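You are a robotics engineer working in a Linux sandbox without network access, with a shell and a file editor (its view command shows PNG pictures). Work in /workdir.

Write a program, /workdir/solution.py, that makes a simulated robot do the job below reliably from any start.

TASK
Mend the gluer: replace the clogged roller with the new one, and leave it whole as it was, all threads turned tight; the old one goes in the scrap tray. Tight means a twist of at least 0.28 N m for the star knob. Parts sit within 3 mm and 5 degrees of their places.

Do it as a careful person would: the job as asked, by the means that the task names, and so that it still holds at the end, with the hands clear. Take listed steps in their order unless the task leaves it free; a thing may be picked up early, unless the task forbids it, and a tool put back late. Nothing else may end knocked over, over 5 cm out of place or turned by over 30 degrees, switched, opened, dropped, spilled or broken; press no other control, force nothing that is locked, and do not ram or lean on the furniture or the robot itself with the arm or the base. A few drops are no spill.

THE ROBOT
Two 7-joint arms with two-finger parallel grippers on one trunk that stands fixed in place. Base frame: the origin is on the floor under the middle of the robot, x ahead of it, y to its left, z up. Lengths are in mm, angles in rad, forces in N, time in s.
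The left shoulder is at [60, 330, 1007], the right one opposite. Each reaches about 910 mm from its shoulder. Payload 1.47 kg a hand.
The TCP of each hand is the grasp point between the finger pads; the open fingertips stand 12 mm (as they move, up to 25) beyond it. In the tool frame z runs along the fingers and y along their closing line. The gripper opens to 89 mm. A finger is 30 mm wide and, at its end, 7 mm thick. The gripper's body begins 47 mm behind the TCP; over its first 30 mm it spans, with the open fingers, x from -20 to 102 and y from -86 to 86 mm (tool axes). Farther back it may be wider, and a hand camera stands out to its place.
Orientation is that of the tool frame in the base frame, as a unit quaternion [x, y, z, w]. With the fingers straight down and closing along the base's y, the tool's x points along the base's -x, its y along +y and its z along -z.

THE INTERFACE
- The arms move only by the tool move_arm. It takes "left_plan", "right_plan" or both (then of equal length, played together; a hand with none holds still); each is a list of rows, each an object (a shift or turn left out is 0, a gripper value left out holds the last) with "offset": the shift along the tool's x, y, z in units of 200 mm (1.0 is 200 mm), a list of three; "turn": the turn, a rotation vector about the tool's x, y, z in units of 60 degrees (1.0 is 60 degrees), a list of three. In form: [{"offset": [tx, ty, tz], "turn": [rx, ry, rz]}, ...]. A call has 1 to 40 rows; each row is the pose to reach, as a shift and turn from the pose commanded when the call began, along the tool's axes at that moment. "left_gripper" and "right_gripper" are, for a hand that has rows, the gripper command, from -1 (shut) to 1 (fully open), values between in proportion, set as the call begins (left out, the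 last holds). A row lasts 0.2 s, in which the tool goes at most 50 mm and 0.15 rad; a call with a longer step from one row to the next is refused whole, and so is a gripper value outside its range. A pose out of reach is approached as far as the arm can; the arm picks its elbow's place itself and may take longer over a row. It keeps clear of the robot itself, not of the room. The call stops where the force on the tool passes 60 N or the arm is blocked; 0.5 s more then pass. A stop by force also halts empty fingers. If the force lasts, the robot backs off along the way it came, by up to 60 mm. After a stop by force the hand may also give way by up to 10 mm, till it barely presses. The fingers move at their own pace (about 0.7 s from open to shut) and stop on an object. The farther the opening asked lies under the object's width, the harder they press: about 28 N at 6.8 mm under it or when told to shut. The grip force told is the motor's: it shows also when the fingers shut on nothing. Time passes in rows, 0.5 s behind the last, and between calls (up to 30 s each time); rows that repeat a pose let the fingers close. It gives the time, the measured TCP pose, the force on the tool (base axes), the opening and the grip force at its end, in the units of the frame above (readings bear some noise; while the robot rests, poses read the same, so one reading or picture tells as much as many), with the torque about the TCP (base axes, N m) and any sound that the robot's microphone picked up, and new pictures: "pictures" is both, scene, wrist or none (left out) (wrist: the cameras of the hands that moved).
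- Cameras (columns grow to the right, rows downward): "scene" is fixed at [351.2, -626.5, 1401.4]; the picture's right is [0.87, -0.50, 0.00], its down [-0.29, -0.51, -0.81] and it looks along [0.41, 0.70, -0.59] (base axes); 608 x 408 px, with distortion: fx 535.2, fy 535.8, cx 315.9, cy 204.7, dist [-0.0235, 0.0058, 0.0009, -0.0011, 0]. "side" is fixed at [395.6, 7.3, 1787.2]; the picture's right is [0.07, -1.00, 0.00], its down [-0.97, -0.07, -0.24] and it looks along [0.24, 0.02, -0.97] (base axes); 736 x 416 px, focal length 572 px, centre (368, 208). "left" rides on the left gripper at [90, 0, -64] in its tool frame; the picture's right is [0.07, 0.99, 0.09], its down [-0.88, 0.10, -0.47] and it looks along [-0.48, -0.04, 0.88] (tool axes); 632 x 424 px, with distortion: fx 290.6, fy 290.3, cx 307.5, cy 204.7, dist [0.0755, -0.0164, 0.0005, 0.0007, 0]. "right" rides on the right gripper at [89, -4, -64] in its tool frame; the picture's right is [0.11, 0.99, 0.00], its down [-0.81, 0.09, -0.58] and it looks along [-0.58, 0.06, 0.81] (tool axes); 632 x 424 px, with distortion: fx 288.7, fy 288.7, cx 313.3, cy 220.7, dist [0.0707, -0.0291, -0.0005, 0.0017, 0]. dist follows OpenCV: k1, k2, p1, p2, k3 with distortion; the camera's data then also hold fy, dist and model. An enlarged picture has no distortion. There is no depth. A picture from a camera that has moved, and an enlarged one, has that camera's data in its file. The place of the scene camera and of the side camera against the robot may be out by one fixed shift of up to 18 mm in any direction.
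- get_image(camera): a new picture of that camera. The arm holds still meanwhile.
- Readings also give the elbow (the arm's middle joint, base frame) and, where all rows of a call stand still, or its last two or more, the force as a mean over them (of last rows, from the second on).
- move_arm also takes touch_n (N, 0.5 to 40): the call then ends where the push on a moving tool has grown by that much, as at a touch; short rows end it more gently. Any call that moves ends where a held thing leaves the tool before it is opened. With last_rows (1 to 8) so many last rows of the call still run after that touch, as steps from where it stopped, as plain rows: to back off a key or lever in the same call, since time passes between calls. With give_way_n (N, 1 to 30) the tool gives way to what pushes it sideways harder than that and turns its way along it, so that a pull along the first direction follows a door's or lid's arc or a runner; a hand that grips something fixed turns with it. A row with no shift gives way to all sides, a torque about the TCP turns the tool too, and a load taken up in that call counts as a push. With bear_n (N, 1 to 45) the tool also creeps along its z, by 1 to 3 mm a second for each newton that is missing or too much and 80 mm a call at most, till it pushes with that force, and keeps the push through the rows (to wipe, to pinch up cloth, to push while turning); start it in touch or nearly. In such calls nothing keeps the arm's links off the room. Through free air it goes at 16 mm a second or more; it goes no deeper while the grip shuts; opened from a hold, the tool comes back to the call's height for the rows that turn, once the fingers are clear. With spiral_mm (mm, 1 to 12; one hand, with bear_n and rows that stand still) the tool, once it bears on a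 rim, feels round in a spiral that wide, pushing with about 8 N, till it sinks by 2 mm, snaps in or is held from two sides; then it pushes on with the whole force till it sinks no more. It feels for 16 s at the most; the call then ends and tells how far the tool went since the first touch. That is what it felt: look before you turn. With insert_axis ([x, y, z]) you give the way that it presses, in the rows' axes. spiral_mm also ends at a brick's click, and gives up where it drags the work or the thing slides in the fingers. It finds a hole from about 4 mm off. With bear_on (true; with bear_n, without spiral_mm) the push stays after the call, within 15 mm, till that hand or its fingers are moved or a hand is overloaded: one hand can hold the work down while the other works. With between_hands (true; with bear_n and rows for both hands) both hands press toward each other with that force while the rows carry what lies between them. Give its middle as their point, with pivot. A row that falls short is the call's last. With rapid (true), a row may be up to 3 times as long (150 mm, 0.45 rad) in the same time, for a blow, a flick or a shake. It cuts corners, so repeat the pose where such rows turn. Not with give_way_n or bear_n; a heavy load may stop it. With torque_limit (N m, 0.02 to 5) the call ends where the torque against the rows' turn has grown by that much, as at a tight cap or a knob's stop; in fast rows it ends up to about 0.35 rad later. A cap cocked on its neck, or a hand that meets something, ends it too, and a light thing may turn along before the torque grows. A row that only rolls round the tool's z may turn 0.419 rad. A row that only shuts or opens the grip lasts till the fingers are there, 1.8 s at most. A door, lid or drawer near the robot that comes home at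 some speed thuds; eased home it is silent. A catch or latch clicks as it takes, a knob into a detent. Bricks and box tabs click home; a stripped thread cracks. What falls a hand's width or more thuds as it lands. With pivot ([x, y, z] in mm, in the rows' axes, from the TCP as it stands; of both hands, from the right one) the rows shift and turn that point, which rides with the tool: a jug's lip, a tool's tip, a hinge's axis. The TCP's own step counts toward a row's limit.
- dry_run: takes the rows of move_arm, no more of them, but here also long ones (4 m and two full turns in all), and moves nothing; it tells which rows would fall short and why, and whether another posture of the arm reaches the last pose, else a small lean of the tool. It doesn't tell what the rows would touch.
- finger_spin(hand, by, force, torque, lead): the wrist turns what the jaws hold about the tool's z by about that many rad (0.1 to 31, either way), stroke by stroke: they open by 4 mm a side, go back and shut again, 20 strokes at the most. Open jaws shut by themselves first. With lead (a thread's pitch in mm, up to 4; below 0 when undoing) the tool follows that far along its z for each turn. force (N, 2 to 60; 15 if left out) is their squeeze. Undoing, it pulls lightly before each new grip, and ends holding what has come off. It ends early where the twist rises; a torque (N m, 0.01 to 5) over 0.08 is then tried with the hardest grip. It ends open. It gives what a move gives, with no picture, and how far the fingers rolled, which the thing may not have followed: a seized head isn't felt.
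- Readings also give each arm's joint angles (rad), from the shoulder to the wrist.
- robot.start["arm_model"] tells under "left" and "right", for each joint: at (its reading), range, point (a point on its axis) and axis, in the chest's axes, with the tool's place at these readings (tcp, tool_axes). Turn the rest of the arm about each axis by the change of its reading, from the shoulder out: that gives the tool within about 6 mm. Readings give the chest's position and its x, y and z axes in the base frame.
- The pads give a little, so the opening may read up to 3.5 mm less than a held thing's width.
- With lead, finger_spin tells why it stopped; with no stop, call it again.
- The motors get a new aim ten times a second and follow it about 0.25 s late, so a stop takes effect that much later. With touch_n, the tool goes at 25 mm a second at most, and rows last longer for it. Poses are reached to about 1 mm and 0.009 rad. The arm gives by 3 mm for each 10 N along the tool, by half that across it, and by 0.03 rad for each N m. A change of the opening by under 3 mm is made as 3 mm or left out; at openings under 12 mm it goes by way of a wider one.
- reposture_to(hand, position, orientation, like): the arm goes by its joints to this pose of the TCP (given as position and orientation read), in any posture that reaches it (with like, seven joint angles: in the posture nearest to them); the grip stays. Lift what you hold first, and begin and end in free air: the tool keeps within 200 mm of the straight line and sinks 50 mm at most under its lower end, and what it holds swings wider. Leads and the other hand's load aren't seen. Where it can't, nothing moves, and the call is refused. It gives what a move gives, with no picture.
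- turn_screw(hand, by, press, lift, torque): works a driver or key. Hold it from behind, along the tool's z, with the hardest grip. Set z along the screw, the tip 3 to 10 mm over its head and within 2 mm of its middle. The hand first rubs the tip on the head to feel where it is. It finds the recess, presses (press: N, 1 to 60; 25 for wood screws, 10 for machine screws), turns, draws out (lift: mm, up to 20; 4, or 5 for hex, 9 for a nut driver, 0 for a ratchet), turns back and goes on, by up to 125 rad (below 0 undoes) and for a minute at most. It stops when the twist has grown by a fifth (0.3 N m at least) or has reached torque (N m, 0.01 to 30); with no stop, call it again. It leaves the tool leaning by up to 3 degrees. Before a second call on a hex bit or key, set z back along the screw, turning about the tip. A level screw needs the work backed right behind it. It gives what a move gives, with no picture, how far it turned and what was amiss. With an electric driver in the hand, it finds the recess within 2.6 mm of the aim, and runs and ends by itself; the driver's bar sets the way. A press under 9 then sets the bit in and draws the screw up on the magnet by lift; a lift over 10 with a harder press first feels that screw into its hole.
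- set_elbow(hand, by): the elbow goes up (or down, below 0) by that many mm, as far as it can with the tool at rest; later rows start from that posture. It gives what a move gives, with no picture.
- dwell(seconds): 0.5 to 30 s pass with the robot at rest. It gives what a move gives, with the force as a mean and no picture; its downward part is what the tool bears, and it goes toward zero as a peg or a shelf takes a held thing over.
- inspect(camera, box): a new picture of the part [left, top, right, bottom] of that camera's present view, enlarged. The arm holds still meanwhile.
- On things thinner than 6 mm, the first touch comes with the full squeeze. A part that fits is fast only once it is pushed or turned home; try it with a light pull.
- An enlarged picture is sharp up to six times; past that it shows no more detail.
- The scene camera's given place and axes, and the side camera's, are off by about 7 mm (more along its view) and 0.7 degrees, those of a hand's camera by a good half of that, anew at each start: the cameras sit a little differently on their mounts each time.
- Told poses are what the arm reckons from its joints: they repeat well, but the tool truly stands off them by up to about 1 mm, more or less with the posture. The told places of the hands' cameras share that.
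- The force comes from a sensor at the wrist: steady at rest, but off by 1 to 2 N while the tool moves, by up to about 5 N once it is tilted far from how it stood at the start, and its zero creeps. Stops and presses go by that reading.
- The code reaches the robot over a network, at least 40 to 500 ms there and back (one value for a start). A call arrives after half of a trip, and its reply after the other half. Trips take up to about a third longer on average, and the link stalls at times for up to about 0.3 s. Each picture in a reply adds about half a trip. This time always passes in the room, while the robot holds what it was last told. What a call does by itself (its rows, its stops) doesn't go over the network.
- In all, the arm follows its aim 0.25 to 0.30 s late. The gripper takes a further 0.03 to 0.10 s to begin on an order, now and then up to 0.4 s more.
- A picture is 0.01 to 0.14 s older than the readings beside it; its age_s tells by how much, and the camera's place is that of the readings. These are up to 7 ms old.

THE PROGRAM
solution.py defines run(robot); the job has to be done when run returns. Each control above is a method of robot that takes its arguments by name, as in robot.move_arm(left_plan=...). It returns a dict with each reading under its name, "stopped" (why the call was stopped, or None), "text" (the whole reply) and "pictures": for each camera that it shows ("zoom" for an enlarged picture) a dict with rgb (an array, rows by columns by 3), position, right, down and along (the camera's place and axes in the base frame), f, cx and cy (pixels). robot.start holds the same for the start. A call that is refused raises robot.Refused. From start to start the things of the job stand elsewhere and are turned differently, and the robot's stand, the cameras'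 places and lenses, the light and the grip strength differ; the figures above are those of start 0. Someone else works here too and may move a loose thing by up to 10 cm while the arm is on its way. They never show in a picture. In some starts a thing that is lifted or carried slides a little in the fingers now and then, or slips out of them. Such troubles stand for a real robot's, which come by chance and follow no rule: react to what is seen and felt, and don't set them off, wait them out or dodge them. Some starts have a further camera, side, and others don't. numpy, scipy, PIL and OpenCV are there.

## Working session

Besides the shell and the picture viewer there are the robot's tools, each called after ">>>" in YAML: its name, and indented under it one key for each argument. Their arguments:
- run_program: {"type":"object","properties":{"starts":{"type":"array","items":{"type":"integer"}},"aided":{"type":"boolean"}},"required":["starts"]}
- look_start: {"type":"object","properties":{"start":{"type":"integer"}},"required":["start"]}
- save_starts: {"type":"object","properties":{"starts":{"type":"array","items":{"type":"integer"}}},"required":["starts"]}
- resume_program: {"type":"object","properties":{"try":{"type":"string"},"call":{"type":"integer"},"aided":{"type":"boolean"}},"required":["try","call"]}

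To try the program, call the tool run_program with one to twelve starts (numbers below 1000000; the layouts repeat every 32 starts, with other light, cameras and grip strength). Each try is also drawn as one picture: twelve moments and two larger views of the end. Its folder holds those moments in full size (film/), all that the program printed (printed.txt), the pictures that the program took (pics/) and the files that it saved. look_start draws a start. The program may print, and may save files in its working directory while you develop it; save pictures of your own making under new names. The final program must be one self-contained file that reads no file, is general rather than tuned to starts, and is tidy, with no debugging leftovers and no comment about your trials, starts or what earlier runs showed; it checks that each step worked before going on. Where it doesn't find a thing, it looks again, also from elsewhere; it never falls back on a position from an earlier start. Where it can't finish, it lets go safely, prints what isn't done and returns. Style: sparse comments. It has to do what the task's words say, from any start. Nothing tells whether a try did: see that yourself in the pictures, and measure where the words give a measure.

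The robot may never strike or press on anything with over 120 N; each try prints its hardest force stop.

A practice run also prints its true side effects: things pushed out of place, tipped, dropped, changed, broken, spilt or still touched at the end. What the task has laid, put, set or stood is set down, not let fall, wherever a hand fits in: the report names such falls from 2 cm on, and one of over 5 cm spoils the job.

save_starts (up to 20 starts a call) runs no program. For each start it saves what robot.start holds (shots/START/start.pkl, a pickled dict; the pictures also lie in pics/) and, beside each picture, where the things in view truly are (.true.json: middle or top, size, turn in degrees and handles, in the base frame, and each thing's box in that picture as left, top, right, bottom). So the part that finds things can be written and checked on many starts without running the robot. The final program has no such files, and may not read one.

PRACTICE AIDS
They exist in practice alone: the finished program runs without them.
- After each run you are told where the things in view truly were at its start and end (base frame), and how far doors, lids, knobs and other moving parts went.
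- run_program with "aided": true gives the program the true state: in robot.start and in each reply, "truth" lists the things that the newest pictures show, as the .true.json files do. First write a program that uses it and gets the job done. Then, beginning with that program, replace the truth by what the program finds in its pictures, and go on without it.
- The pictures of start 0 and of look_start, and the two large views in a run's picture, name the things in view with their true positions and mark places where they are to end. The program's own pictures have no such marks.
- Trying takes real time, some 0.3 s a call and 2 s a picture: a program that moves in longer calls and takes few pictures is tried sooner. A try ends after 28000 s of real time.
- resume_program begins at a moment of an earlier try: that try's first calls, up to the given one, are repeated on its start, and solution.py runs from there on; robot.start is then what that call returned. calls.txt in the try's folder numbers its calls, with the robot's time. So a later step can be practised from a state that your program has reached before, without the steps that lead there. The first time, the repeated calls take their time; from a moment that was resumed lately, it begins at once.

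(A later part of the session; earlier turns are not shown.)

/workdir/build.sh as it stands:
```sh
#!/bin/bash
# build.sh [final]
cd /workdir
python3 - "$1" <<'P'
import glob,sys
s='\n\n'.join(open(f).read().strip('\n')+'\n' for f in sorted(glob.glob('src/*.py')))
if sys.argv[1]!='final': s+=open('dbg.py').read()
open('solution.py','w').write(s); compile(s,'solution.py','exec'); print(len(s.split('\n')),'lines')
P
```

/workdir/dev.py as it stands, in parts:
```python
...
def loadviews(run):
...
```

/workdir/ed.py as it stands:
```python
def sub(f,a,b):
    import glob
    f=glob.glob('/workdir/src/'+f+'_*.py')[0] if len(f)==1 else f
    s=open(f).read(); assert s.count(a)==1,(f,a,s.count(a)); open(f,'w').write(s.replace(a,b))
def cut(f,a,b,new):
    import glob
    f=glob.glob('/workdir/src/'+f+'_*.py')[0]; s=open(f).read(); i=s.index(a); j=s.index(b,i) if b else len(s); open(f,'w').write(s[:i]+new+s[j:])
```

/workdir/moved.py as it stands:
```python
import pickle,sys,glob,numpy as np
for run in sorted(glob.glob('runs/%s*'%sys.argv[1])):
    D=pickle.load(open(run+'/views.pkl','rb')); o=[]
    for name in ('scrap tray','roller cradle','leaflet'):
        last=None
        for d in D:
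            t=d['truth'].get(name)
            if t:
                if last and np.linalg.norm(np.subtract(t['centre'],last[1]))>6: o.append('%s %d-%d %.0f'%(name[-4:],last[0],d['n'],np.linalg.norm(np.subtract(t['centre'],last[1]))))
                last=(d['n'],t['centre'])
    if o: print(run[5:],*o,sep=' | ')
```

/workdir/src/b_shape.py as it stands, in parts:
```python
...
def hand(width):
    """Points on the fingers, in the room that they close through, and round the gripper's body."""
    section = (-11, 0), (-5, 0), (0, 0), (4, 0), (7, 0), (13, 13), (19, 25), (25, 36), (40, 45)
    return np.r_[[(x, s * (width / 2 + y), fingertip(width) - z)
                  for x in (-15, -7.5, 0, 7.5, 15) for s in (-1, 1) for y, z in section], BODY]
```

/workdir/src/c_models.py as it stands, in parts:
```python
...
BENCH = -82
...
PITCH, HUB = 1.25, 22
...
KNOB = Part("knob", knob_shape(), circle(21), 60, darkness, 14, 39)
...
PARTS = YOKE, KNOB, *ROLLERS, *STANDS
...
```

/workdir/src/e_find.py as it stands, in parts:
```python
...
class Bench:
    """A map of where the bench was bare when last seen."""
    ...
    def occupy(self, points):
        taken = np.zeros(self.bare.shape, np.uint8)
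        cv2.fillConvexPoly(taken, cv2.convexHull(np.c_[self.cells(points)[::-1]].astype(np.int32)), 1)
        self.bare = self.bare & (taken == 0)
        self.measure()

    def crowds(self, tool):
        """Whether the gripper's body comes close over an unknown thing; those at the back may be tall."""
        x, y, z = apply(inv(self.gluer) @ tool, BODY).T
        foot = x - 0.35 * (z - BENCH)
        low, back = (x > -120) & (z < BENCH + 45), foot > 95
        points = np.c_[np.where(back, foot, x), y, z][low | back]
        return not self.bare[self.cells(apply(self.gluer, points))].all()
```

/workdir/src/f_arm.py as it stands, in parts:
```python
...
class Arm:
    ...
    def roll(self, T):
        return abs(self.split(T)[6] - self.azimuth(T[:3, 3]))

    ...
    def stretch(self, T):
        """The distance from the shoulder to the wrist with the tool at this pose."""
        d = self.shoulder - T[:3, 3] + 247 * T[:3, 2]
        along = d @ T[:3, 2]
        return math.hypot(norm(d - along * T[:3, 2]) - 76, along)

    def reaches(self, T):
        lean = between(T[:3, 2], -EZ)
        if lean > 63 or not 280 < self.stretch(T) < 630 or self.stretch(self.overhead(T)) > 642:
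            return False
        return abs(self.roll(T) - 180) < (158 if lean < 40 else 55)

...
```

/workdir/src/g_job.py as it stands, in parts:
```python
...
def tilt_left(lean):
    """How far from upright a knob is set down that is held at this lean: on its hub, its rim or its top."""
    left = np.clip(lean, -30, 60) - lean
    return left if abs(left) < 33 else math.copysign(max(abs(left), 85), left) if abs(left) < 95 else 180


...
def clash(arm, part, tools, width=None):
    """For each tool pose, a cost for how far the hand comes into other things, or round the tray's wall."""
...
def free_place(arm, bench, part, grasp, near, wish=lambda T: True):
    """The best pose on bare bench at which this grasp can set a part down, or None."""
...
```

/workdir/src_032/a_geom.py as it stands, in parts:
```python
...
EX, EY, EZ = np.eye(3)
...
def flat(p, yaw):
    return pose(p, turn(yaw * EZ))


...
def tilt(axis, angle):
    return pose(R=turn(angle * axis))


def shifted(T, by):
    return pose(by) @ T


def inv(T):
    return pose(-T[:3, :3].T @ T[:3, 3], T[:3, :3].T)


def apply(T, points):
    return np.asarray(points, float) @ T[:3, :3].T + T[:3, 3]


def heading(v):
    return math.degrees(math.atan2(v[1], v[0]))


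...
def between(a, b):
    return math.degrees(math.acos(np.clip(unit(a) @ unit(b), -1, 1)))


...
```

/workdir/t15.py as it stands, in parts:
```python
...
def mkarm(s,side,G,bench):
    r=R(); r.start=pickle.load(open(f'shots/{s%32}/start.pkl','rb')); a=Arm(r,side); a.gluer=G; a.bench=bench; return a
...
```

```bash
cd /workdir && cat t32.py | head -40; cat src/f_arm.py; cat src/c_models.py
```

```text
# grasp choices at the first pick of each part in runs
from t17 import *
from t15 import mkarm
for run in sys.argv[1:]:
    V=loadviews(run); B=None; done=set()
    for d in V:
        if 'find_gluer' in d['who']: continue
        if d['who'].startswith('calibrate') : continue
        B=B or Bench(d['G'])
        if d['n']<80 and not d['load']: B.survey(d['view'],d['view'].ground)
        if d['who'].startswith('pick'):
            for p in PARTS: p.pose=d['poses'].get(p.name)
            part=min(PARTS[:4],key=lambda p:norm((p.pose-d['tool'])[:2,3]-(p is YOKE)*-(p.pose[:2,0]*42)))
            key=(part.name,tuple((part.pose[:2,3]/20).round()))
            if key in done: continue
            done.add(key); B.bare[:]=True
            arm=mkarm(int(run.split('start')[1]),d['side'],d['G'],B); t=time.time(); r=best_grasp(arm,part)
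            if r: print(run,d['n'],part.name,(inv(part.pose)@r[0])[:3,3].round(),'lean %.0f b %d clash %.0f t %.1f'%(between(r[0][:3,2],-EZ),r[1],clash(arm,part,[r[0]])[0],time.time()-t))
# ---------------------------------------------------------------- the arms

DOWN = pose(R=np.diag([-1.0, 1.0, -1.0]))
WIDEST = 88.8


class Arm:
    """One arm. `aim` follows the commanded pose, from which the robot counts its rows."""

    def __init__(self, robot, side):
        self.robot, self.side = robot, side
        self.sign = 1 if side == "left" else -1
        self.shoulder = vec(*robot.start["chest position"]) + (60, 330 * self.sign, 0)
        self.fix = np.eye(4)
        self.gluer = self.bench = self.bench_colour = self.load = self.hold = self.span = self.origin = None
        self.read(robot.start)
        self.aim = self.pose

    def read(self, reply):
        own = {key[len(self.side) + 1:]: value for key, value in reply.items() if key.startswith(self.side + "_")}
        self.pose = pose(own["position"], Rotation.from_quat(own["orientation"]).as_matrix())
        self.force = vec(*own.get("mean force", own["ft_force"]))
        self.torque = vec(*own["wrist_torque"])
        self.width, self.stopped = own["width"], reply.get("stopped")
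        return reply

    def azimuth(self, point):
        return heading(point - self.shoulder)

    def split(self, T):
        """Position, lean and yaw; the yaw is counted within the wrist's own range."""
        lean = unit(np.cross(-EZ, T[:3, 2])) * between(-EZ, T[:3, 2])
        yaw, azimuth = heading(-turn(-lean) @ T[:3, 0]), self.azimuth(T[:3, 3])
        return np.r_[T[:3, 3], lean, azimuth + self.sign * (self.sign * (yaw - azimuth) % 360)]

    def roll(self, T):
        return abs(self.split(T)[6] - self.azimuth(T[:3, 3]))

    def winding(self, T):
        return abs(self.roll(T) - self.roll(self.aim))

    def stretch(self, T):
        """The distance from the shoulder to the wrist with the tool at this pose."""
        d = self.shoulder - T[:3, 3] + 247 * T[:3, 2]
        along = d @ T[:3, 2]
        return math.hypot(norm(d - along * T[:3, 2]) - 76, along)

    def reaches(self, T):
        lean = between(T[:3, 2], -EZ)
        if lean > 63 or not 280 < self.stretch(T) < 630 or self.stretch(self.overhead(T)) > 642:
            return False
        return abs(self.roll(T) - 180) < (158 if lean < 40 else 55)

    def overhead(self, T):
        """The same pose, raised to where the hand is well above the things on the bench."""
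        _, aside, height = apply(inv(self.gluer), T[:3, 3])
        return shifted(T, max(0, np.interp(aside * self.sign, (220, 320), (85, 35)) - height) * EZ)

    def vantage(self, point, roll, distance, lean=0, aside=0):
        """A pose from which the camera looks at a point."""
        azimuth = self.azimuth(point)
        for extra in range(0, 60, 2):
            T = tilt(ray(azimuth + aside - 90), lean) @ tilt(ray(azimuth - 90), extra)
            T = shifted(T @ tilt(EZ, azimuth + self.sign * roll) @ DOWN @ pose(-distance * EZ), point)
            if self.stretch(T) < 620:
                break
        return T

    def play(self, poses, opening=None, **options):
        steps = [inv(self.aim) @ T for T in poses]
        options[self.side + "_plan"] = [
            {"offset": (T[:3, 3] / 200).tolist(), "turn": (rotvec(T[:3, :3]) / 60).tolist()} for T in steps]
        if opening is not None:
            options[self.side + "_gripper"] = float(np.clip(opening / WIDEST * 2 - 1, -1, 1))
        reply = self.read(self.robot.move_arm(**options))
        self.aim = self.pose if self.stopped else poses[-1]
        if self.load:
            self.load.pose = self.pose @ self.hold
            if self.width < self.span - 7 or self.lost_hold():
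                part, self.load, self.aim = self.load, None, self.pose
                raise Slipped(self, part)
        return reply

    def lost_hold(self):
        return "left the tool" in (self.stopped or "")

    def path(self, start, goal, step):
        a, b = self.split(start), self.split(goal)
        count = math.ceil(max(norm((b - a)[:3]) / step, (norm((b - a)[3:6]) + abs((b - a)[6])) / 7, 1))
        return [pose(x[:3], turn(x[3:6]) @ turn(x[6] * EZ)) @ DOWN for x in np.linspace(a, b, count + 1)[1:]]

    def move(self, goal, opening=None, step=40.0, via=()):
        """Moves through free air."""
        stops = [self.aim, *via, goal]
        poses = [T for a, b in zip(stops, stops[1:]) for T in self.path(a, b, min(step, 20) if self.load else step)]
        for i in range(0, len(poses), 24):
            self.play(poses[i:i + 24], opening)
            if self.lost_hold():
                return self.move(goal, opening, step)
            if self.stopped:
                raise Trouble(f"the {self.side} arm was stopped on its way ({self.stopped})")
        drift = inv(self.aim) @ self.pose
        self.aim = self.aim @ nudge(np.r_[drift[:3, 3], rotvec(drift[:3, :3])] * (0.5 if self.off(goal) < 3 else 1))

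    def carry(self, goal):
        """Takes the load to a pose, no higher than the things on the way need it."""
        if self.off(shifted(goal, (self.pose - goal)[2, 3] * EZ)) < 6:
            return self.move(goal)
        bench, way = self.gluer[2, 3] + BENCH, 400 * EZ
        poses = [shifted(T, (bench - T[2, 3]) * EZ) for T in [self.aim, *self.path(self.aim, goal, 18)]]
        points = np.array([apply(T, np.r_[apply(self.hold, self.load.body), hand(self.width)]) for T in poses])
        heights = np.max([bench + 45 - points[..., 2]] + [shape.exit(T, points, way, 22) * way[2] for shape, T
                                                         in neighbours(self.load, self.gluer)], axis=(0, 2))
        heights = [max(heights[max(i - 1, 0):i + 2]) for i in range(len(poses))]
        heights = [self.aim[2, 3] - bench, *heights, goal[2, 3] - bench]
        self.move(goal, via=[shifted(T, min(max(heights[:i + 1]), max(heights[i:])) * EZ)
                             for i, T in enumerate(poses, 1)])

    def travel(self, goal, opening=None):
        if self.load:
            return self.carry(goal)
        if norm((goal - self.aim)[:2, 3]) > 30 or abs(self.split(goal)[6] - self.split(self.aim)[6]) > 20:
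            for stop in (self.overhead(self.aim), self.overhead(goal)):
                if norm(stop - self.aim) > 1:
                    self.move(stop, opening if norm(stop - goal) < 1 else None)
            if self.off(stop) > 8:
                self.move(self.folded())
                self.unfold()
                self.move(stop)
        if self.off(goal) > 1.5 or opening is not None and abs(opening - self.width) > 3:
            self.move(goal, opening)

    def settle(self, goal):
        for _ in range(4):
            self.move(goal)
            if self.off(goal) < 0.6:
                return
        if self.off(goal) > 2.5:
            raise Trouble(f"the {self.side} arm does not reach its pose")

    def off(self, goal):
        error = inv(goal) @ self.pose
        return max(norm(error[:3, 3]), norm(rotvec(error[:3, :3])))

    def lower(self, goal, touch, step=1.5):
        """Goes down to a pose or to the first touch; tells by how much it stays above the pose."""
        poses = self.path(self.aim, goal, step)
        for i in range(0, len(poses), 40):
            self.play(poses[i:i + 40], touch_n=touch)
            if self.stopped:
                break
        return self.pose[2, 3] - goal[2, 3]

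    def rise(self, by, opening=None):
        self.move(shifted(self.aim, by * EZ), opening, step=12)

    def still(self, rows=3, **options):
        return self.play([self.aim] * rows, **options)

    def shut(self):
        self.still(4, opening=0)

    def take(self, part, hold):
        self.load, self.hold, self.span, self.origin = part, hold, self.width, self.pose

    def release(self, opening):
        self.load = None
        self.still(opening=opening)

    def shed(self):
        """After a slip, sets down what may still be caught in the fingers, and goes up."""
        self.shut()
        if self.width > 2:
            self.lower(shifted(self.aim, (self.gluer[2, 3] + BENCH - self.aim[2, 3]) * EZ), 3, 2.5)
            self.release(self.width + 20)
        self.move(self.overhead(self.aim))

    def look(self):
        picture = self.still(1, pictures="wrist")["pictures"][self.side]
        load = [(self.load.envelope, self.load.pose)] if self.load else []
        return View(picture, self.fix, [(fingers(self.width), self.pose), *load], self.bench_colour)

    def folded(self, ahead=440, aside=-80):
        return flat(self.shoulder + (ahead, aside * self.sign, 23), 10 * self.sign) @ DOWN

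    def unfold(self):
        """Takes the elbow-up posture that leaves all joints room."""
        goal = self.folded()
        self.read(self.robot.reposture_to(
            hand=self.side, position=goal[:3, 3].tolist(), like=[0.2, 0.1, 0, 1.7, 0, 1.5, -2.7],
            orientation=Rotation.from_matrix(goal[:3, :3]).as_quat().tolist()))
        self.aim = self.pose

    def retire(self):
        point = np.r_[self.shoulder[:2] + (520, 230 * self.sign), self.gluer[2, 3] + 140]
        self.travel(self.vantage(point, self.roll(self.aim), 0))
# ---------------------------------------------------------------- the gluer's parts

# The gluer's frame has its origin in the middle of the yoke, x toward the knob and y away from the motor.
BENCH = -82
STUD = vec(42, 0, 0)
KNOB_SEAT = pose(STUD + 22 * EZ)
ROLLER_SEAT = pose((-21, 0, -16))
PITCH, HUB = 1.25, 22
YOKE_PLAN = [(-59, -62), (59, -62), (59, 62), (-59, 62), (-59, 48), (25, 48), (25, -48), (-59, -48)]


def yoke_shape():
    shape = Shape().outline(YOKE_PLAN, -8, 8, RED, 1, 4)
    return shape.block(25, 58, -61, 61, -8, 8).block(-58, 58, 48, 62, -8, 8).block(-58, 58, -62, -48, -8, 8)


def knob_shape():
    star = circle(1, 48) * (19.65 + 2.3 * np.cos(np.arange(48) * math.pi / 4))[:, None]
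    shape = Shape().outline(star, -0.5, 13.7, DARK, 2).rod(17, 0, 13.5).rod(11, -14, 0, DARK, faces=(-1,))
    for yaw in (0, 60, 120):
        shape.solid([(21.5, 0), (17, 5), (-17, 5), (-21.5, 0), (-17, -5), (17, -5)], 0, 13.5, flat((0, 0, 0), yaw))
    return shape


def roller_shape(colour):
    """The axis runs along y, with the gear at -y."""
    shape = Shape().rod(21.2, -40, 40, colour, ALONG_Y, 1.5).rod(18.2, -74, -66, ANY, ALONG_Y)
    for r, y0, y1, faces in ((9.5, 40, 46, (1,)), (9.5, -46, -40, (-1,)), (6, 46, 66, (1,)), (6, -66, -46, ())):
        shape.rod(r, y0, y1, ANY, ALONG_Y, faces=faces)
    return shape


def frame_shape():
    """Base plate, side plates, glue pan, post, stud, pins, motor and the bench itself."""
    shape = Shape().block(-82, 73, -164, 99, BENCH, -71, GREEN, fillet=1, corner=6)
    shape.block(-61, 19, 48, 60, -71, -8).block(-61, 19, -60, -48, -71, -8).block(-60, 19, -48, 48, -71, -36)
    shape.block(25, 58, -19, 19, -71, -8).block(38, 46, -4, 4, -8, 18)
    shape.block(-50, -44, 52, 58, -8, 4).block(-50, -44, -58, -52, -8, 4)
    return shape.block(-52, 42, -160, -94, -71, -22).block(-140, 500, -800, 800, BENCH - 99, BENCH)


def tray_shape():
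    shape = Shape().outline(rectangle(-100, 100, -65, 65), -17.5, 17.5, RED, 1, 8)
    shape.block(-95, 95, 60, 64, -17, 17).block(-95, 95, -64, -60, -17, 17)
    shape.block(96, 99, -60, 60, -17, 17).block(-99, -96, -60, 60, -17, 17)
    return shape.block(-97, 97, -62, 62, -18, -14)


def cradle_shape():
    shape = Shape().block(-80, 80, -30, 30, -4, 4, ANY)
    for x in (-59, 49):
        shape.block(x - 5, x + 5, -22, -11, 4, 32, ANY).block(x - 5, x + 5, 11, 22, 4, 32, ANY)
        shape.block(x - 5, x + 5, -12, 12, 4, 22)
    return shape


def redness(r, g, b):
    return (r - g - np.maximum(g - b, 0)) / (r + g) / 0.2


def blueness(r, g, b):
    return (b - np.maximum(r, g)) / (b + np.maximum(r, g)) / 0.15 - 0.6


def brownness(r, g, b):
    return np.minimum(r - b, 3 * (g - b)) / (r + b) / 0.1 - np.clip(redness(r, g, b) - 0.5, 0, 9) * 2


def darkness(r, g, b):
    colour = np.std([r, g, b], axis=0) / np.mean([r, g, b], axis=0)
    return np.maximum((0.75 - g) / 0.4, (b - r) / (b + r) / 0.12) - np.clip(colour - 0.25, 0, 9) * 8


class Part:
    """A loose thing: its shape, its plan view and colour, and where it was last seen.

    `rest` is the height of its middle over the bench and `width` its width where it is gripped.
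    """

    def __init__(self, name, shape, plan, period, tone, rest, width=0.0):
        self.name, self.shape, self.plan, self.period = name, shape, np.asarray(plan, float), period
        self.tone, self.rest, self.width = tone, rest, width
        self.envelope, self.body = shape.grown(6), shape.filling()
        self.pose = None


FRAME = frame_shape()
YOKE = Part("yoke", yoke_shape(), YOKE_PLAN, 360, redness, 8, 34)
KNOB = Part("knob", knob_shape(), circle(21), 60, darkness, 14, 39)
OLD = Part("clogged roller", roller_shape(ANY), rectangle(-21, 21, -40, 40), 180, brownness, 21, 41.2)
NEW = Part("new roller", roller_shape(BLUE), rectangle(-21, 21, -40, 40), 180, blueness, 21, 41)
TRAY = Part("scrap tray", tray_shape(), rectangle(-100, 100, -65, 65), 180, redness, 17.5)
CRADLE = Part("cradle", cradle_shape(), rectangle(-80, 80, -30, 30), 180, brownness, 4)
ROLLERS, STANDS = (OLD, NEW), (TRAY, CRADLE)
PARTS = YOKE, KNOB, *ROLLERS, *STANDS


def lies_near(part, point, distance):
    return part.pose is not None and norm(part.pose[:3, 3] - point) < distance


def neighbours(part, gluer):
    """The shapes and poses of all other things whose places are known."""
    return [(FRAME, gluer)] + [(p.shape, p.pose) for p in PARTS if p is not part and p.pose is not None]
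```

```bash
cd /workdir && cat src/e_find.py
```

```text
# ---------------------------------------------------------------- finding things

def plan_view(views, part, centre, radius, cell):
    """Lays the views out on a level square: its points, the part's tone there and the run of the edges."""
    steps = np.arange(-radius, radius + 0.1, cell)
    points = centre + np.stack([*np.meshgrid(steps, steps), np.zeros((len(steps),) * 2)], -1)
    layers, count = 0.0, 0.3
    for view in views:
        seen = view.sees(points.reshape(-1, 3)).reshape(points.shape[:2])
        dy, dx = np.gradient(np.log(cv2.GaussianBlur(view.sample(view.project(points)), (0, 0), 1) + 20), axis=(0, 1))
        run = ((dx + 1j * dy) ** 2).sum(2)
        run /= abs(run) + 0.003
        layers, count = layers + seen * np.array([view.tone(part, points), run.real, run.imag]), count + seen
    return points, (layers / count).astype(np.float32)


def stencils(plan, yaw, cell):
    """What the layers of a plan view look like where a part lies."""
    size = np.linalg.norm(plan, axis=1).max()
    half = int(1.3 * size / cell) + 2
    inside = np.zeros((2 * half + 1,) * 2, np.uint8)
    corners = plan @ turn(yaw * EZ)[:2, :2].T / cell + half
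    cv2.fillPoly(inside, [np.round(corners * 16).astype(np.int32)], 1, shift=4)
    gap = cv2.distanceTransform(1 - inside, cv2.DIST_L2, 3) * cell
    ring = (gap > 2) & (gap < 0.3 * size + 2)
    dy, dx = np.gradient(cv2.GaussianBlur(inside.astype(float), (0, 0), 1))
    run = (dx + 1j * dy) ** 2
    run /= abs(run).sum()
    return np.float32([inside / inside.sum() - ring / ring.sum(), run.real, run.imag])


def candidates(views, part, centre, radius, heights, count, cell=3):
    """The likeliest level poses of a part near `centre`, at these heights over it."""
    size, yaws = np.linalg.norm(part.plan, axis=1).max(), range(0, 1 if part is KNOB else part.period, 10)
    patterns, found = [stencils(part.plan, yaw, cell) for yaw in yaws], []
    for height in heights:
        points, layers = plan_view(views, part, centre + height * EZ, radius + 1.3 * size, cell)
        near = np.linalg.norm((points - centre)[..., :2], axis=2) <= radius
        for yaw, pattern in zip(yaws, patterns):
            score = sum(cv2.filter2D(layer, -1, stencil) for layer, stencil in zip(layers, pattern)) * near
            peaks = (score > 0.25) & (score == cv2.dilate(score, np.ones((7, 7))))
            found += [(s, yaw, point) for s, point in zip(score[peaks], points[peaks])]
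    best = []
    for _, yaw, point in sorted(found, key=lambda c: -c[0])[:500]:
        if all(norm((point - p) * (1, 1, 0.5)) > 0.3 * size + 8 or abs(wrap(yaw - y, part.period)) > 25 for p, y in best):
            best.append((point, yaw))
    return [flat(point, yaw) for point, yaw in best[:count]]


SURE, GOOD = 0.58, 0.78
LEVEL, LOOSE = vec(8, 8, 6, 1, 1, 8), vec(8, 8, 8, 12, 12, 10)


def refine(views, part, guess, others=(), spread=LEVEL):
    """The best-fitting pose near a guess, and its merit.

    That is the share of the outline that was found, less if the colour is off or the part sticks in something.
    """
    reaches = (7, 6, 5, 4, 3, 2.5) if part is KNOB else (12, 8, 5, 4, 3, 2.5)
    x, share = fit(views, lambda x: [(part.shape, guess @ nudge(x))], spread, reaches, others)
    T = guess @ nudge(x)
    body = apply(T, part.body[::len(part.body) // 60])
    tones = np.concatenate([view.tone(part, body)[view.sees(body, others)] for view in views])
    colour = min(1, 0.3 + 2 * tones.sum() / max(len(tones), 0.5 * len(body) * len(views)))
    return T, share * colour - overlap(body, others, -3)


def attitudes(part):
    """The ways in which a part may lie where its plan view fits."""
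    if part is KNOB:
        return ([tilt(EX, over) @ flat(-7 * EZ, yaw) for over in (0, 180) for yaw in (0, 30)]
                + [tilt(ray(yaw), over) @ pose(-4 * EZ) for over in (45, 90, 135) for yaw in range(0, 360, 45)])
    if part in ROLLERS:
        return [tilt(EZ, yaw) @ tilt(EX, slope) for yaw in (0, 180) for slope in (0, -30, 30)]
    if part is YOKE:
        return [np.eye(4)] + [tilt(axis, slope) for axis in (EX, EY) for slope in (-35, 35)]
    return [np.eye(4), tilt(EZ, 180)]


def tumbled(views, part, guess):
    """Poses near a guess, turned any way, that keep the part's edges within its colour in all views."""
    chance, points = np.random.default_rng(0), part.shape.edges[::3, :3]
    places = guess[:3, 3] + chance.normal(size=(300, 3)) * 6
    turns, scores = Rotation.random(300, chance).as_matrix(), np.zeros(300)
    for size in np.geomspace(1, 0.15, 50):
        p = places + chance.normal(size=(300, 3)) * 4 * size
        R = turn(chance.normal(size=(300, 3)) * 20 * size) @ turns
        score = sum(view.tone(part, p[:, None] + points @ R.transpose(0, 2, 1)).mean(1) for view in views)
        better = score > scores
        places[better], turns[better], scores[better] = p[better], R[better], score[better]
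    return [pose(places[k], turns[k]) for k in np.argsort(-scores)[:60:3]]


def best_fit(views, part, starts, others, spread, turns=(), enough=GOOD):
    """Fits a part from each start, then from shaken and turned copies of the best fits."""
    results, chance = [(None, 0.0)], np.random.default_rng(0)
    for shakes in range(7):
        results = sorted(results + [refine(views, part, T, others, spread) for T in starts], key=lambda r: -r[1])
        if results[0][1] < 0.2 or results[0][1] > enough and (shakes or not turns):
            break
        starts = [T @ nudge(chance.normal(size=6) * spread) for T, merit in results[:4] * 3 if merit > 0]
        starts += [results[0][0] @ A for A in turns]
    return results[0]


def find(views, part, guesses, others):
    """The best pose of a part that may lie in any way near one of the guesses, and its merit."""
    turns = attitudes(part)
    starts = [T @ A for T in guesses for A in turns]
    if part is KNOB:
        starts += [U for T in guesses for U in tumbled(views, part, T)]
    return best_fit(views, part, starts, others, LEVEL if part in STANDS else LOOSE, turns)


def sightings(views, T):
    return sum(view.sees(T[None, :3, 3])[0] for view in views)


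def gluer_parts(G):
    return [(YOKE.shape, G), (FRAME, G)]


def gluer_clutter(G):
    return [(OLD.shape, G @ ROLLER_SEAT), (Shape().rod(23, -14, 18), G @ KNOB_SEAT)]


def find_gluer(view, centre):
    """The pose of the assembled gluer in one view, tried over a range of heights, and how well it fits."""
    best = None, 0.0
    for G in candidates([view], YOKE, centre, 330, range(-90, 91, 30), 6, 4):
        for reaches in ((14, 10, 7), (6, 4, 3, 2.5)):
            x, share = fit([view], lambda x: gluer_parts(G @ flat(x[:3], x[3])), (25, 25, 25, 10), reaches,
                           gluer_clutter(G))
            G = G @ flat(x[:3], x[3])
        if share > best[1]:
            best = G, share
    return best


def bench_chroma(views, G):
    rim = Shape().outline(rectangle(-94, 85, -176, 111), 0, BENCH, ANY, faces=(1,), uprights=False).edges[:, :3]
    rim, parts = apply(G, rim), gluer_parts(G) + gluer_clutter(G)
    return np.median(np.concatenate([chroma(v.sample(v.project(rim)) + 4)[v.sees(rim, parts)] for v in views]), axis=0)


class Bench:
    """A map of where the bench was bare when last seen."""
    CELL, CORNER = 5, vec(-250, -850)

    def __init__(self, G):
        x, y = np.meshgrid(np.arange(self.CORNER[0], 400, self.CELL), np.arange(self.CORNER[1], 850, self.CELL))
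        self.gluer, self.points = G, apply(G, np.stack([x, y, np.full(x.shape, BENCH)], -1))
        self.by_gluer = (abs(x) < 100) & (abs(y) < 400)
        self.places = self.points[(x > -95) & (x < 130) & (x % 15 == 0) & (y % 15 == 0)]
        self.bare, self.votes, self.room = np.zeros(x.shape, bool), np.zeros(x.shape, int), np.zeros(x.shape)

    def in_sight(self, view):
        eye = view.camera[:3, 3] - self.points
        seen = eye[..., 2] > 0.45 * np.linalg.norm(eye, axis=2)
        seen[seen] = view.sees(self.points[seen], margin=6)
        return seen

    def survey(self, view, colour):
        """Counts as bare what has the bench's colour and no edges."""
        rgb, seen = cv2.GaussianBlur(view.rgb, (0, 0), 1.5) + 4, self.in_sight(view)
        tint = cv2.GaussianBlur(chroma(rgb), (0, 0), 1.5)
        change = cv2.morphologyEx(np.dstack([np.log(rgb[..., 1]), tint]), cv2.MORPH_GRADIENT, np.ones((5, 5)))
        plain = (change < (0.16, 0.035, 0.05)).all(2) & (rgb[..., 1] > 45)
        plain &= np.linalg.norm(tint - colour, axis=2) < np.where(rgb.max(2) > 245, 0.25, 0.11)
        bare = view.sample(view.project(self.points), plain.astype(np.float32)) > 0.5
        self.votes[seen] = np.clip(self.votes + 2 * bare - 1, -1, 2)[seen]
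        self.bare[seen] = (bare & (self.votes > 0))[seen]
        self.measure()

    def notice(self, view, colour):
        """Marks things of quite another colour; unlike edges, these can't be the hand's shadow."""
        rgb = view.sample(view.project(self.points), cv2.GaussianBlur(view.rgb, (0, 0), 2)) + 4
        odd = (np.linalg.norm(chroma(rgb) - colour, axis=2) > 0.3) | (rgb[..., 1] < 30)
        self.bare[odd & self.in_sight(view)] = False
        self.measure()

    def measure(self):
        """Finds for each cell the distance to the nearest thing, edge or place not yet seen."""
        taken = np.pad(~self.bare, 1, constant_values=True).astype(np.uint8)
        _, labels, stats, _ = cv2.connectedComponentsWithStats(taken)
        taken[stats[labels, cv2.CC_STAT_AREA] <= 4] = 0
        room = cv2.distanceTransform(1 - taken, cv2.DIST_L2, 5)[1:-1, 1:-1] * self.CELL
        _, labels = cv2.connectedComponents((room > 9).astype(np.uint8))
        self.room = room * (np.isin(labels, labels[self.by_gluer]) & (labels > 0))

    def cells(self, points):
        index = np.round((apply(inv(self.gluer), points)[..., :2] - self.CORNER) / self.CELL).astype(int)
        return np.clip(index[..., 1], 0, len(self.bare) - 1), np.clip(index[..., 0], 0, len(self.bare[0]) - 1)

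    def clearance(self, points):
        return self.room[self.cells(points)].min(-1)

    def occupy(self, points):
        taken = np.zeros(self.bare.shape, np.uint8)
        cv2.fillConvexPoly(taken, cv2.convexHull(np.c_[self.cells(points)[::-1]].astype(np.int32)), 1)
        self.bare = self.bare & (taken == 0)
        self.measure()

    def crowds(self, tool):
        """Whether the gripper's body comes close over an unknown thing; those at the back may be tall."""
        x, y, z = apply(inv(self.gluer) @ tool, BODY).T
        foot = x - 0.35 * (z - BENCH)
        low, back = (x > -120) & (z < BENCH + 45), foot > 95
        points = np.c_[np.where(back, foot, x), y, z][low | back]
        return not self.bare[self.cells(apply(self.gluer, points))].all()
```

```bash
cd /workdir && head -30 t17.py; grep -n "def mkarm" -A12 t15.py; cat > t35.py <<'EOF'
# why no place for a held knob
from t17 import *
from t15 import mkarm
run='038_start98'
V=loadviews(run)
st=pickle.load(open('runs/%s/states.pkl'%run,'rb'))['knob_on'][1]
B=Bench(np.eye(4)); B.__dict__.update(st[1]['bench'])
d=[d for d in V if d['n']==375][0]
for p in PARTS: p.pose=d['poses'].get(p.name)
arm=mkarm(98,'left',d['G'],B); arm.load=KNOB; arm.hold=d['hold']; arm.aim=arm.pose=d['tool']; arm.width=22
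grasp=inv(arm.hold); grasp=tilt(EZ,90-heading(grasp[:3,1]))@grasp
print(grasp.round(2))
lean=math.degrees(math.atan2(grasp[2,0],-grasp[2,2])); left=tilt_left(lean); print(lean,left)
lie=shifted(tilt(grasp[:3,1],left),np.interp(abs(left),(0,30,60,90,180),(14,18,17,21,14))*EZ)
T=flat(apply(arm.gluer,(48,200,BENCH)),0)@lie
print('tool',(inv(arm.gluer)@T@grasp).round(2), between((T@grasp)[:3,2],-EZ))
for yaw in range(0,360,15):
    T=flat(apply(arm.gluer,(48,200,BENCH)),yaw)@lie; tool=T@grasp
    print(yaw,arm.reaches(tool),round(arm.roll(tool)),round(arm.stretch(tool)),B.crowds(shifted(tool,4*EZ)),clash(arm,KNOB,[shifted(tool,4*EZ)])[0].round(1))
EOF
OMP_NUM_THREADS=1 python3 t35.py
```

```text
from dev import *
NAMES = {'yoke': 'bearing yoke', 'knob': 'star knob', 'clogged roller': 'clogged roller', 'new roller': 'roller', 'scrap tray': 'scrap tray', 'cradle': 'roller cradle'}
def tpose(d,part):
    t=d['truth'].get(NAMES[part.name])
    if t is None: return None
    U=flat(t['centre'],t['yaw']+(90 if part in (YOKE,OLD,NEW) else 0))
    return U@pose((0,5,0)) if part in (OLD,NEW) else U
class A: pass
if __name__=='__main__':
  for run in sys.argv[1:]:
    o=[]
    for d in loadviews(run):
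        if 'inspect_hold' not in d['who']: continue
        a=A(); a.look=lambda:d['view']; a.load=BYNAME[d['load']]; a.pose=d['tool']; a.hold=d['hold']; t=time.time()
        Job.inspect_hold(None,a); U=tpose(d,a.load)
        if U is not None: o.append('%s%.1f'%(d['load'][0],norm((a.load.pose-U)[:3,3])))
    print(run,*o,'%.2fs'%(time.time()-t))
3:def mkarm(s,side,G,bench):
4-    r=R(); r.start=pickle.load(open(f'shots/{s%32}/start.pkl','rb')); a=Arm(r,side); a.gluer=G; a.bench=bench; return a
5-def benchpic(B,polys=()):
6-    im=np.dstack([np.clip(B.room*4,0,200)+55*B.bare]*3).astype(np.uint8); im=cv2.resize(im,None,fx=3,fy=3,interpolation=0)
7-    for P in polys:
8-        for r,c in zip(*B.cells(P)): cv2.circle(im,(int(c*3+1),int(r*3+1)),1,(0,0,255),-1)
9-    return cv2.rotate(im[::-1],cv2.ROTATE_90_COUNTERCLOCKWISE)
10-if __name__=='__main__':
11-  ims=[]
12-  for run in sys.argv[1:]:
13-    V=[d for d in loadviews(run) if 'scan<prep' in d['who'] or 'calibrate' in d['who']]; side=V[-1]['side']; G=V[-1]['G']
14-    cal=[d['view'] for d in V if d['side']==side and 'calibrate' in d['who']]
15-    for v in cal: v.fix=V[-1]['fix']
[[  0.82   0.    -0.57   1.  ]
 [  0.     1.     0.    -0.19]
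 [  0.57  -0.     0.82 -32.23]
 [  0.     0.     0.     1.  ]]
145.03408642213827 -85.03408642213827
tool [[ -0.5    0.04  -0.87  80.16]
 [  0.02   1.     0.03 198.64]
 [  0.87  -0.    -0.5  -63.45]
 [  0.     0.     0.     1.  ]] 60.000121283115945
0 False 5 848 True 764.1
15 False 19 835 True 742.2
30 False 34 808 True 719.9
45 False 48 768 True 681.3
60 False 63 719 True 939.7
75 False 77 661 True 1209.0
90 False 92 599 True 1479.0
105 False 107 536 True 1424.0
120 False 123 478 True 1480.5
135 True 138 431 True 815.5
150 True 154 403 True 826.6
165 True 170 399 True 1029.3
180 True 185 400 True 951.9
195 True 201 399 True 972.5
210 True 217 420 True 753.6
225 True 232 463 True 768.2
240 False 248 518 True 913.0
255 False 263 581 True 923.9
270 False 278 644 True 158.2
285 False 293 703 True 660.5
300 False 307 755 True 612.9
315 False 322 798 True 687.4
330 False 336 828 True 742.6
345 False 351 845 True 795.7
```

```bash
cd /workdir && cat > p.py <<'EOF'
from ed import sub, cut
sub('g', """(14, 18, 17, 21, 14)) * EZ)
""", """(14, 18, 17, 21, 14)) * EZ)
        lie = shifted(lie, max(0, -apply(lie @ grasp, hand(HUB))[:, 2].min()) * EZ)
""")
EOF
python3 p.py && ./build.sh && cat >> t35.py <<'EOF'
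for p in PARTS:
    if p is not KNOB: B.occupy(apply(p.pose,p.body))
T=free_place(arm,B,KNOB,grasp,arm.gluer[:3,3]); print(T is not None and (inv(arm.gluer)@T).round(1))
EOF
OMP_NUM_THREADS=1 python3 t35.py | tail -5; grep -n "def hand" -B22 -A16 src/*.py | cut -d- -f3- | cut -c1-170
```

```text
1783 lines
345 False 351 845 True 795.7
[[ -0.1  -0.5   0.8  10.9]
 [  0.   -0.8  -0.5 479.6]
 [  1.   -0.    0.1 -54.7]
 [  0.    0.    0.    1. ]]
    return sum((shape.exit(T, points, 0 * EZ, margin) > 0).mean() for shape, T in shapes)


def fingertip(width):
    """How far the fingertips stand beyond the TCP at this opening."""
    return math.sqrt(55 ** 2 - (width / 2 - 8.9) ** 2) - 30


def fingers(width):
    tip, shape = fingertip(width), Shape()
    for s in (-1, 1):
        for half, thick, z1 in ((17.5, 10, tip + 3), (17.5, 16, tip - 10), (19, 45, tip - 34)):
            y = sorted((s * (width / 2 - 2), s * (width / 2 + thick)))
            shape.block(-half, half, *y, -60, z1)
    return shape


BODY = np.array([(x, y, -43) for x in (-23, 23) for y in (-80, -55, -28, 0, 28, 55, 80)]
                + [(x, y, -43) for x in (50, 78, 106) for y in (-27, 0, 27)]
                + [(x, y, z) for x, y in circle(48, 8) for z in (-85, -130, -190)])


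src/b_shape.py:113:def hand(width):
    """Points on the fingers, in the room that they close through, and round the gripper's body."""
    section = (-11, 0), (-5, 0), (0, 0), (4, 0), (7, 0), (13, 13), (19, 25), (25, 36), (40, 45)
    return np.r_[[(x, s * (width / 2 + y), fingertip(width) - z)
                  for x in (-15, -7.5, 0, 7.5, 15) for s in (-1, 1) for y, z in section], BODY]
```

```bash
cd /workdir && echo 038_start98 > resume.txt; python3 moved.py 038; X='turn_knob|follow|spot .* True|inspect_hold' W=150 ./E 038_start91 | tail -70
```

```text
038_start101 | tray 195-201 39
038_start102 | tray 173-180 6 | tray 248-256 15 | adle 371-379 38
038_start153 | tray 124-131 9 | tray 276-284 7 | adle 338-346 22
038_start97 | tray 175-183 27
038_start98 | adle 246-254 9
52  place yoke [-5.9, 465, -74]), (30.984499))
134  insp knob hold [0.6 0.1 17] yaw 166 tilt 0.9 ERR [0.1 0.7 -0.8] 0.2 (tilt 0) [0.77]
134  place knob [-26, 180, -68]), (30.0))
135  INJECT drop knob [37 14 51]
155  search knob yaw 43 tilt 0.5 ERR [-0.6 -0.5 -0.6] 0.5 (tilt 0) G [33 19 21] [0.9]
155  grasp knob [0., -0., 17]), 'rel 0 lean 1 aside 0 clash 0 strain 0')
161  pick knob True [0.86, 0.8]
161  place knob [-40, 210, -68]), (31.984499))
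163  insp knob hold [-0.5 -0. 17] yaw 75 tilt 1.2 ERR [-0.2 -0.3 -0.1] 0.2 (tilt 1) [0.83]
168 ===== yoke_off after call 168
168  grasp yoke [42, 0., 18]), 'rel 0 lean 0 aside 0 clash 0 strain -0')
176  pick yoke True [0.97, 0.99]
176  place yoke [-6.2, 450, -74]), (31.984499))
179  insp yoke hold [-0.7 -42 19] yaw 45 tilt 0.5 ERR [-0. 0.2 -0.8] 0.2 (tilt 0) [1.0]
184 ===== scrap_old_roller after call 184
184  grasp old [0., 0., 12]), 'rel 0 lean 0 aside 0 clash 0 strain -0')
192  pick old True [0.68, 0.67]
193  INJECT drop old [-4.8 31 51]
278  search old yaw -8.1 tilt 37 ERR [0.4 -1.6 2.2] 0.9 (tilt 64) G [1.2 19 -5.] [0.71]
278  grasp old [0., 26, 11]), 'rel 30 lean 8 aside 0 clash 0 strain 8')
285  pick old True [0.67, 0.77]
287  insp old hold [-19 0.3 23] yaw 9.6 tilt 1.0 ERR [-0. 0.5 0.1] 0.6 (tilt 55) [0.86]
301  search old yaw 9.9 tilt 0.2 ERR [0.1 0.4 0.2] 0.9 (tilt 59) G [108 252 -57] [0.9, 0.82]
301 ===== fit_new_roller after call 301
301  grasp new [-0.9, -0.4, 12]), 'rel 4 lean 4 aside 0 clash 1 strain 8')
309  pick new True [0.88, 0.83]
320  search new yaw 103 tilt 1.1 ERR [-0.1 0.4 -0.5] -0.2 (tilt 15) G [-39 -261 -52] [0.72, 0.86] cpu 15.7
320  grasp new [-0., 19, 12]), 'rel 2 lean 1 aside 0 clash 0 strain 4')
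327  pick new True [0.93, 0.85]
329  insp new hold [20 0.7 13] yaw 3.7 tilt 12 ERR [-0.4 0.3 -0.2] -1.3 (tilt 27) [0.89]
335 ===== yoke_on after call 335
335  grasp yoke [42, 0., 18]), 'rel 0 lean 0 aside 0 clash 0 strain -2')
346  pick yoke True [0.99, 0.96]
347  INJECT drop yoke [-7.3 353 -19]
359  search yoke yaw 35 tilt 19 ERR [-0.6 -0.3 -0.5] 0.8 (tilt 20) G [-9.5 371 -53] [0.81, 0.95]
359  grasp yoke [42, -8.3, 22]), 'rel 20 lean 0 aside 0 clash 0 strain -1')
367  pick yoke True [0.82, 0.85]
370  insp yoke hold [-0.8 -42 28] yaw 5.7 tilt 0.5 ERR [-0.5 0.4 1.1] 0.7 (tilt 1) [0.97]
376 ===== knob_on after call 376
376  grasp knob [0., 0., 17]), 'rel 0 lean 0 aside 0 clash 0 strain -2')
384  pick knob True [0.95, 0.72]
385  INJECT drop knob [4. 98 42]
386 1041 l carry<start_thread<knob_on [20 56 63] r259 l0 s507 w 48 f [-0.5 -1.2 0.1] tq 0.18 -0.06 -0.01 heard: thud
405  search knob yaw 90 tilt 179 ERR [-1.2 -0.7 0.3] 0.1 (tilt 180) G [17 197 -67] [0.86]
405  grasp knob [-5.6, -9.6, -31]), 'rel 145 lean 35 aside 0 clash 0 strain 55')
413  pick knob True [0.81, 0.75]
413  place knob [-26, 165, -61]), (30.0))
416  insp knob hold [8.9 -0. 32] yaw -132 tilt 84 ERR [-0.1 -0.2 0.2] 5.0 (tilt 85) [1.0]
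438  search knob yaw 45 tilt 90 ERR [0.2 -0.3 -0.7] 0.8 (tilt 90) G [-33 156 -62] [0.83]
438  grasp knob [9.5, 5.5, 8.9]), 'rel 80 lean 10 aside 0 clash 10 strain 17')
443 1237 l lower<pick<fetch [-28 150 -43] r135 l9 s455 w 54 f [-0.6 -1.5 -0.4] tq 0.26 -0.10 -0.04 TOUCH
444  grasp knob [7., 9.8, 8.9]), 'rel 80 lean 10 aside 5 clash 5 strain 17')
448 1245 l lower<pick<fetch [-31 146 -41] r136 l9 s455 w 54 f [-1. -1.5 0.] tq 0.25 -0.14 -0.04 TOUCH
466  search knob yaw 46 tilt 90 ERR [0.2 -0.3 -0.9] 1.1 (tilt 90) G [-33 156 -63] [0.73]
466  grasp knob [-7., 14, 7.]), 'rel 90 lean 14 aside -5 clash 0 strain 16')
473  pick knob True [0.84]
473  place knob [-26, 180, -64]), (30.0))
475  insp knob hold [-6.9 0.2 13] yaw 19 tilt 29 ERR [0.7 0. -0.6] 5.5 (tilt 30) [0.85]
497  search knob yaw 26 tilt 46 ERR [-0. 0. -0.7] 17 (tilt 48) G [-21 174 -65] [0.83]
497  grasp knob [-8.3, 8.3, 16]), 'rel 50 lean 6 aside 0 clash 0 strain 9')
504  pick knob True [0.91, 0.81]
504  place knob [-26, 180, -68]), (30.0))
506  insp knob hold [-5.3 -0.1 19] yaw 14 tilt 0.3 ERR [0.5 -0.4 -1.3] -0.2 (tilt 1) [0.93]
517 1439 l travel<ring<search [-21 179 137] r208 l0 s477 w 88 f [-0.6 -1.6 -0.3] tq 0.25 -0.07 0.00 left hand out of reach, approached as far
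533  search knob yaw 15 tilt 2.1 ERR [-0.2 -0.2 -0.2] 0.2 (tilt 0) G [-26 181 -68] [0.76]
533  grasp knob [0., 0., 17]), 'rel 0 lean 2 aside 0 clash 0 strain 0')
541  pick knob True [0.82, 0.7]
543  insp knob hold [1.4 -0.1 16] yaw -73 tilt 2.1 ERR [0.1 0.7 -0.9] 0.8 (tilt 2) [0.79]
652 ===== check after call 652
659 calls 659 pictures 164 sim 1835 real 2237
```

>>> resume_program:
  try: "038_start98"
  call: 359
  aided: true

```text
start 98: the program ran to its end; ended at 2255 s after 374 calls; force stops 0; side effects: none; picture: runs/039_start98/film.png
truly, at the start (base frame, mm): roller middle [702.0, -299.0, 769.0], turned -137.0 degrees; bearing yoke middle [655.0, 69.0, 823.0], turned -88.0 degrees; star knob middle [697.0, 71.0, 845.0], turned -88.0 degrees; clogged roller middle [635.0, 64.0, 807.0], turned -88.0 degrees; cem scrap top [662.0, 371.0, 745.0], turned -94.0 degrees; roller cradle middle [709.0, -292.0, 759.0], turned -36.0 degrees
truly, at the end (base frame, mm): roller middle [635.0, 64.0, 807.0], turned -88.0 degrees; bearing yoke middle [656.0, 70.0, 823.0], turned -88.0 degrees; star knob middle [697.0, 71.0, 845.0], turned -161.0 degrees; clogged roller middle [654.0, 367.0, 765.0], turned -95.0 degrees; cem scrap top [663.0, 371.0, 745.0], turned -95.0 degrees; scrap tray middle [663.0, 371.0, 759.0], turned -95.0 degrees; roller cradle middle [706.0, -300.0, 759.0], turned -31.0 degrees
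The knob is tight at 0.52 N m.
The gluer is mended.
```

```bash
cd /workdir && X='turn_knob|follow|spot .* True' W=170 ./E 039_start98 | tail -70
```

```text
(no output)
```

```bash
cd /workdir && cat E; X='turn_knob|follow|spot .* True' W=170 ./E 039_start98 knob_on | tail -70
```

```text
#!/bin/bash
# E run [from] [to]: only the events
./L $1 "${2:-prepare}" "$3" | awk '/^ *[0-9]+ /{n=$1; if (/left the tool|out of reach|blocked|heard/ || (/TOUCH/ && /lower<(pick|inspect)/)) print substr($0,1,150); next} {print n, $0}' | sed -E 's/at \[[^]]*\] //; s/ cpu [0-9]\.[0-9]//; s/ age 0//; s/ >>//; s/clogged roller/old/; s/new roller/new/; s/\(array\(//; s/np.float32//; s/inspect_hold/insp/; s/scrap tray/tray/; s/\[([01]\.[0-9]+), [01]\.[0-9]+, .*/[\1]/; s/([0-9][0-9])\.[0-9]?([], ])/\1\2/g; s/ ,/,/g' | grep -v -E "${X:-turn_knob|pick .* True|follow}" | cut -c1-${W:-170}
 ===== knob_on after call 322
  grasp knob [0., 0., 17]), 'rel 0 lean 0 aside 0 clash 0 strain 0')
326  spot knob False yaw 89 tilt 0.4 ERR [46 -37 -0.4] 19 (tilt 180) [0.0]
343  search knob yaw 9.9 tilt 178 ERR [0.2 0.6 -0.2] -0.1 (tilt 180) G [48 172 -68] [0.91]
343  grasp knob [1.6, -5.9, -31]), 'rel 145 lean 36 aside 0 clash 0 strain 114')
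351  grasp knob [7.4, -2.8, -31]), 'rel 145 lean 36 aside 5 clash 0 strain 115')
390  search knob yaw 9.8 tilt 179 ERR [0.1 0.6 -0.3] -0.2 (tilt 180) G [48 172 -68] [0.96]
390  grasp knob [-3.8, -3.5, -31]), 'rel 145 lean 35 aside -5 clash 2 strain 113')
397  grasp knob [-2.5, -9.8, -31]), 'rel 150 lean 30 aside -5 clash 1 strain 106')
403  grasp knob [-0.6, 1., -31]), 'rel 150 lean 31 aside 0 clash 0 strain 107')
450  search knob yaw 10 tilt 178 ERR [0.2 0.6 -0.3] 0.1 (tilt 180) G [16 164 -68] [0.96]
450  drag knob [0.96]
450  grasp knob [7.4, -2.8, -31]), 'rel 145 lean 36 aside 5 clash 0 strain 114')
501  search knob yaw 10 tilt 179 ERR [0.3 0.5 -0.5] 0.1 (tilt 180) G [16 164 -68] [0.84]
501  grasp knob [-9.6, 5.6, -31]), 'rel 145 lean 35 aside 0 clash 0 strain 111')
508  pick knob True [0.84]
508  place knob [10, 479, -61]), (35.968998))
511  insp knob hold [8.3 -0.5 32] yaw 52 tilt 85 ERR [1.1 -0.3 -1.7] -19 (tilt 85) [0.68]
533  search knob yaw -117 tilt 90 ERR [0.3 -0.2 -1.4] 0.5 (tilt 90) G [12 481 -63] [0.8]
533  grasp knob [-12, -7.3, 12]), 'rel 70 lean 20 aside 0 clash 0 strain 33')
540  pick knob True [0.86, 0.88]
540  place knob [10, 479, -66]), (30.0))
542  insp knob hold [-7.7 -1.1 17] yaw -60 tilt 10 ERR [1.3 -0.3 -2.5] 4.6 (tilt 10) [0.54]
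564  search knob yaw -4.7 tilt 0.9 ERR [0.3 0.1 -1.4] 0.3 (tilt 0) G [5.3 481 -69] [0.85]
564  grasp knob [0., 0., 17]), 'rel 0 lean 1 aside 0 clash 0 strain 0')
572  pick knob True [0.78, 0.63]
575  insp knob hold [0.2 -0.1 19] yaw -82 tilt 0.8 ERR [-0.4 0.7 -0.7] -0.1 (tilt 1) [0.76]
689 ===== check after call 689
696 calls 696 pictures 102 sim 2255 real 1533
```

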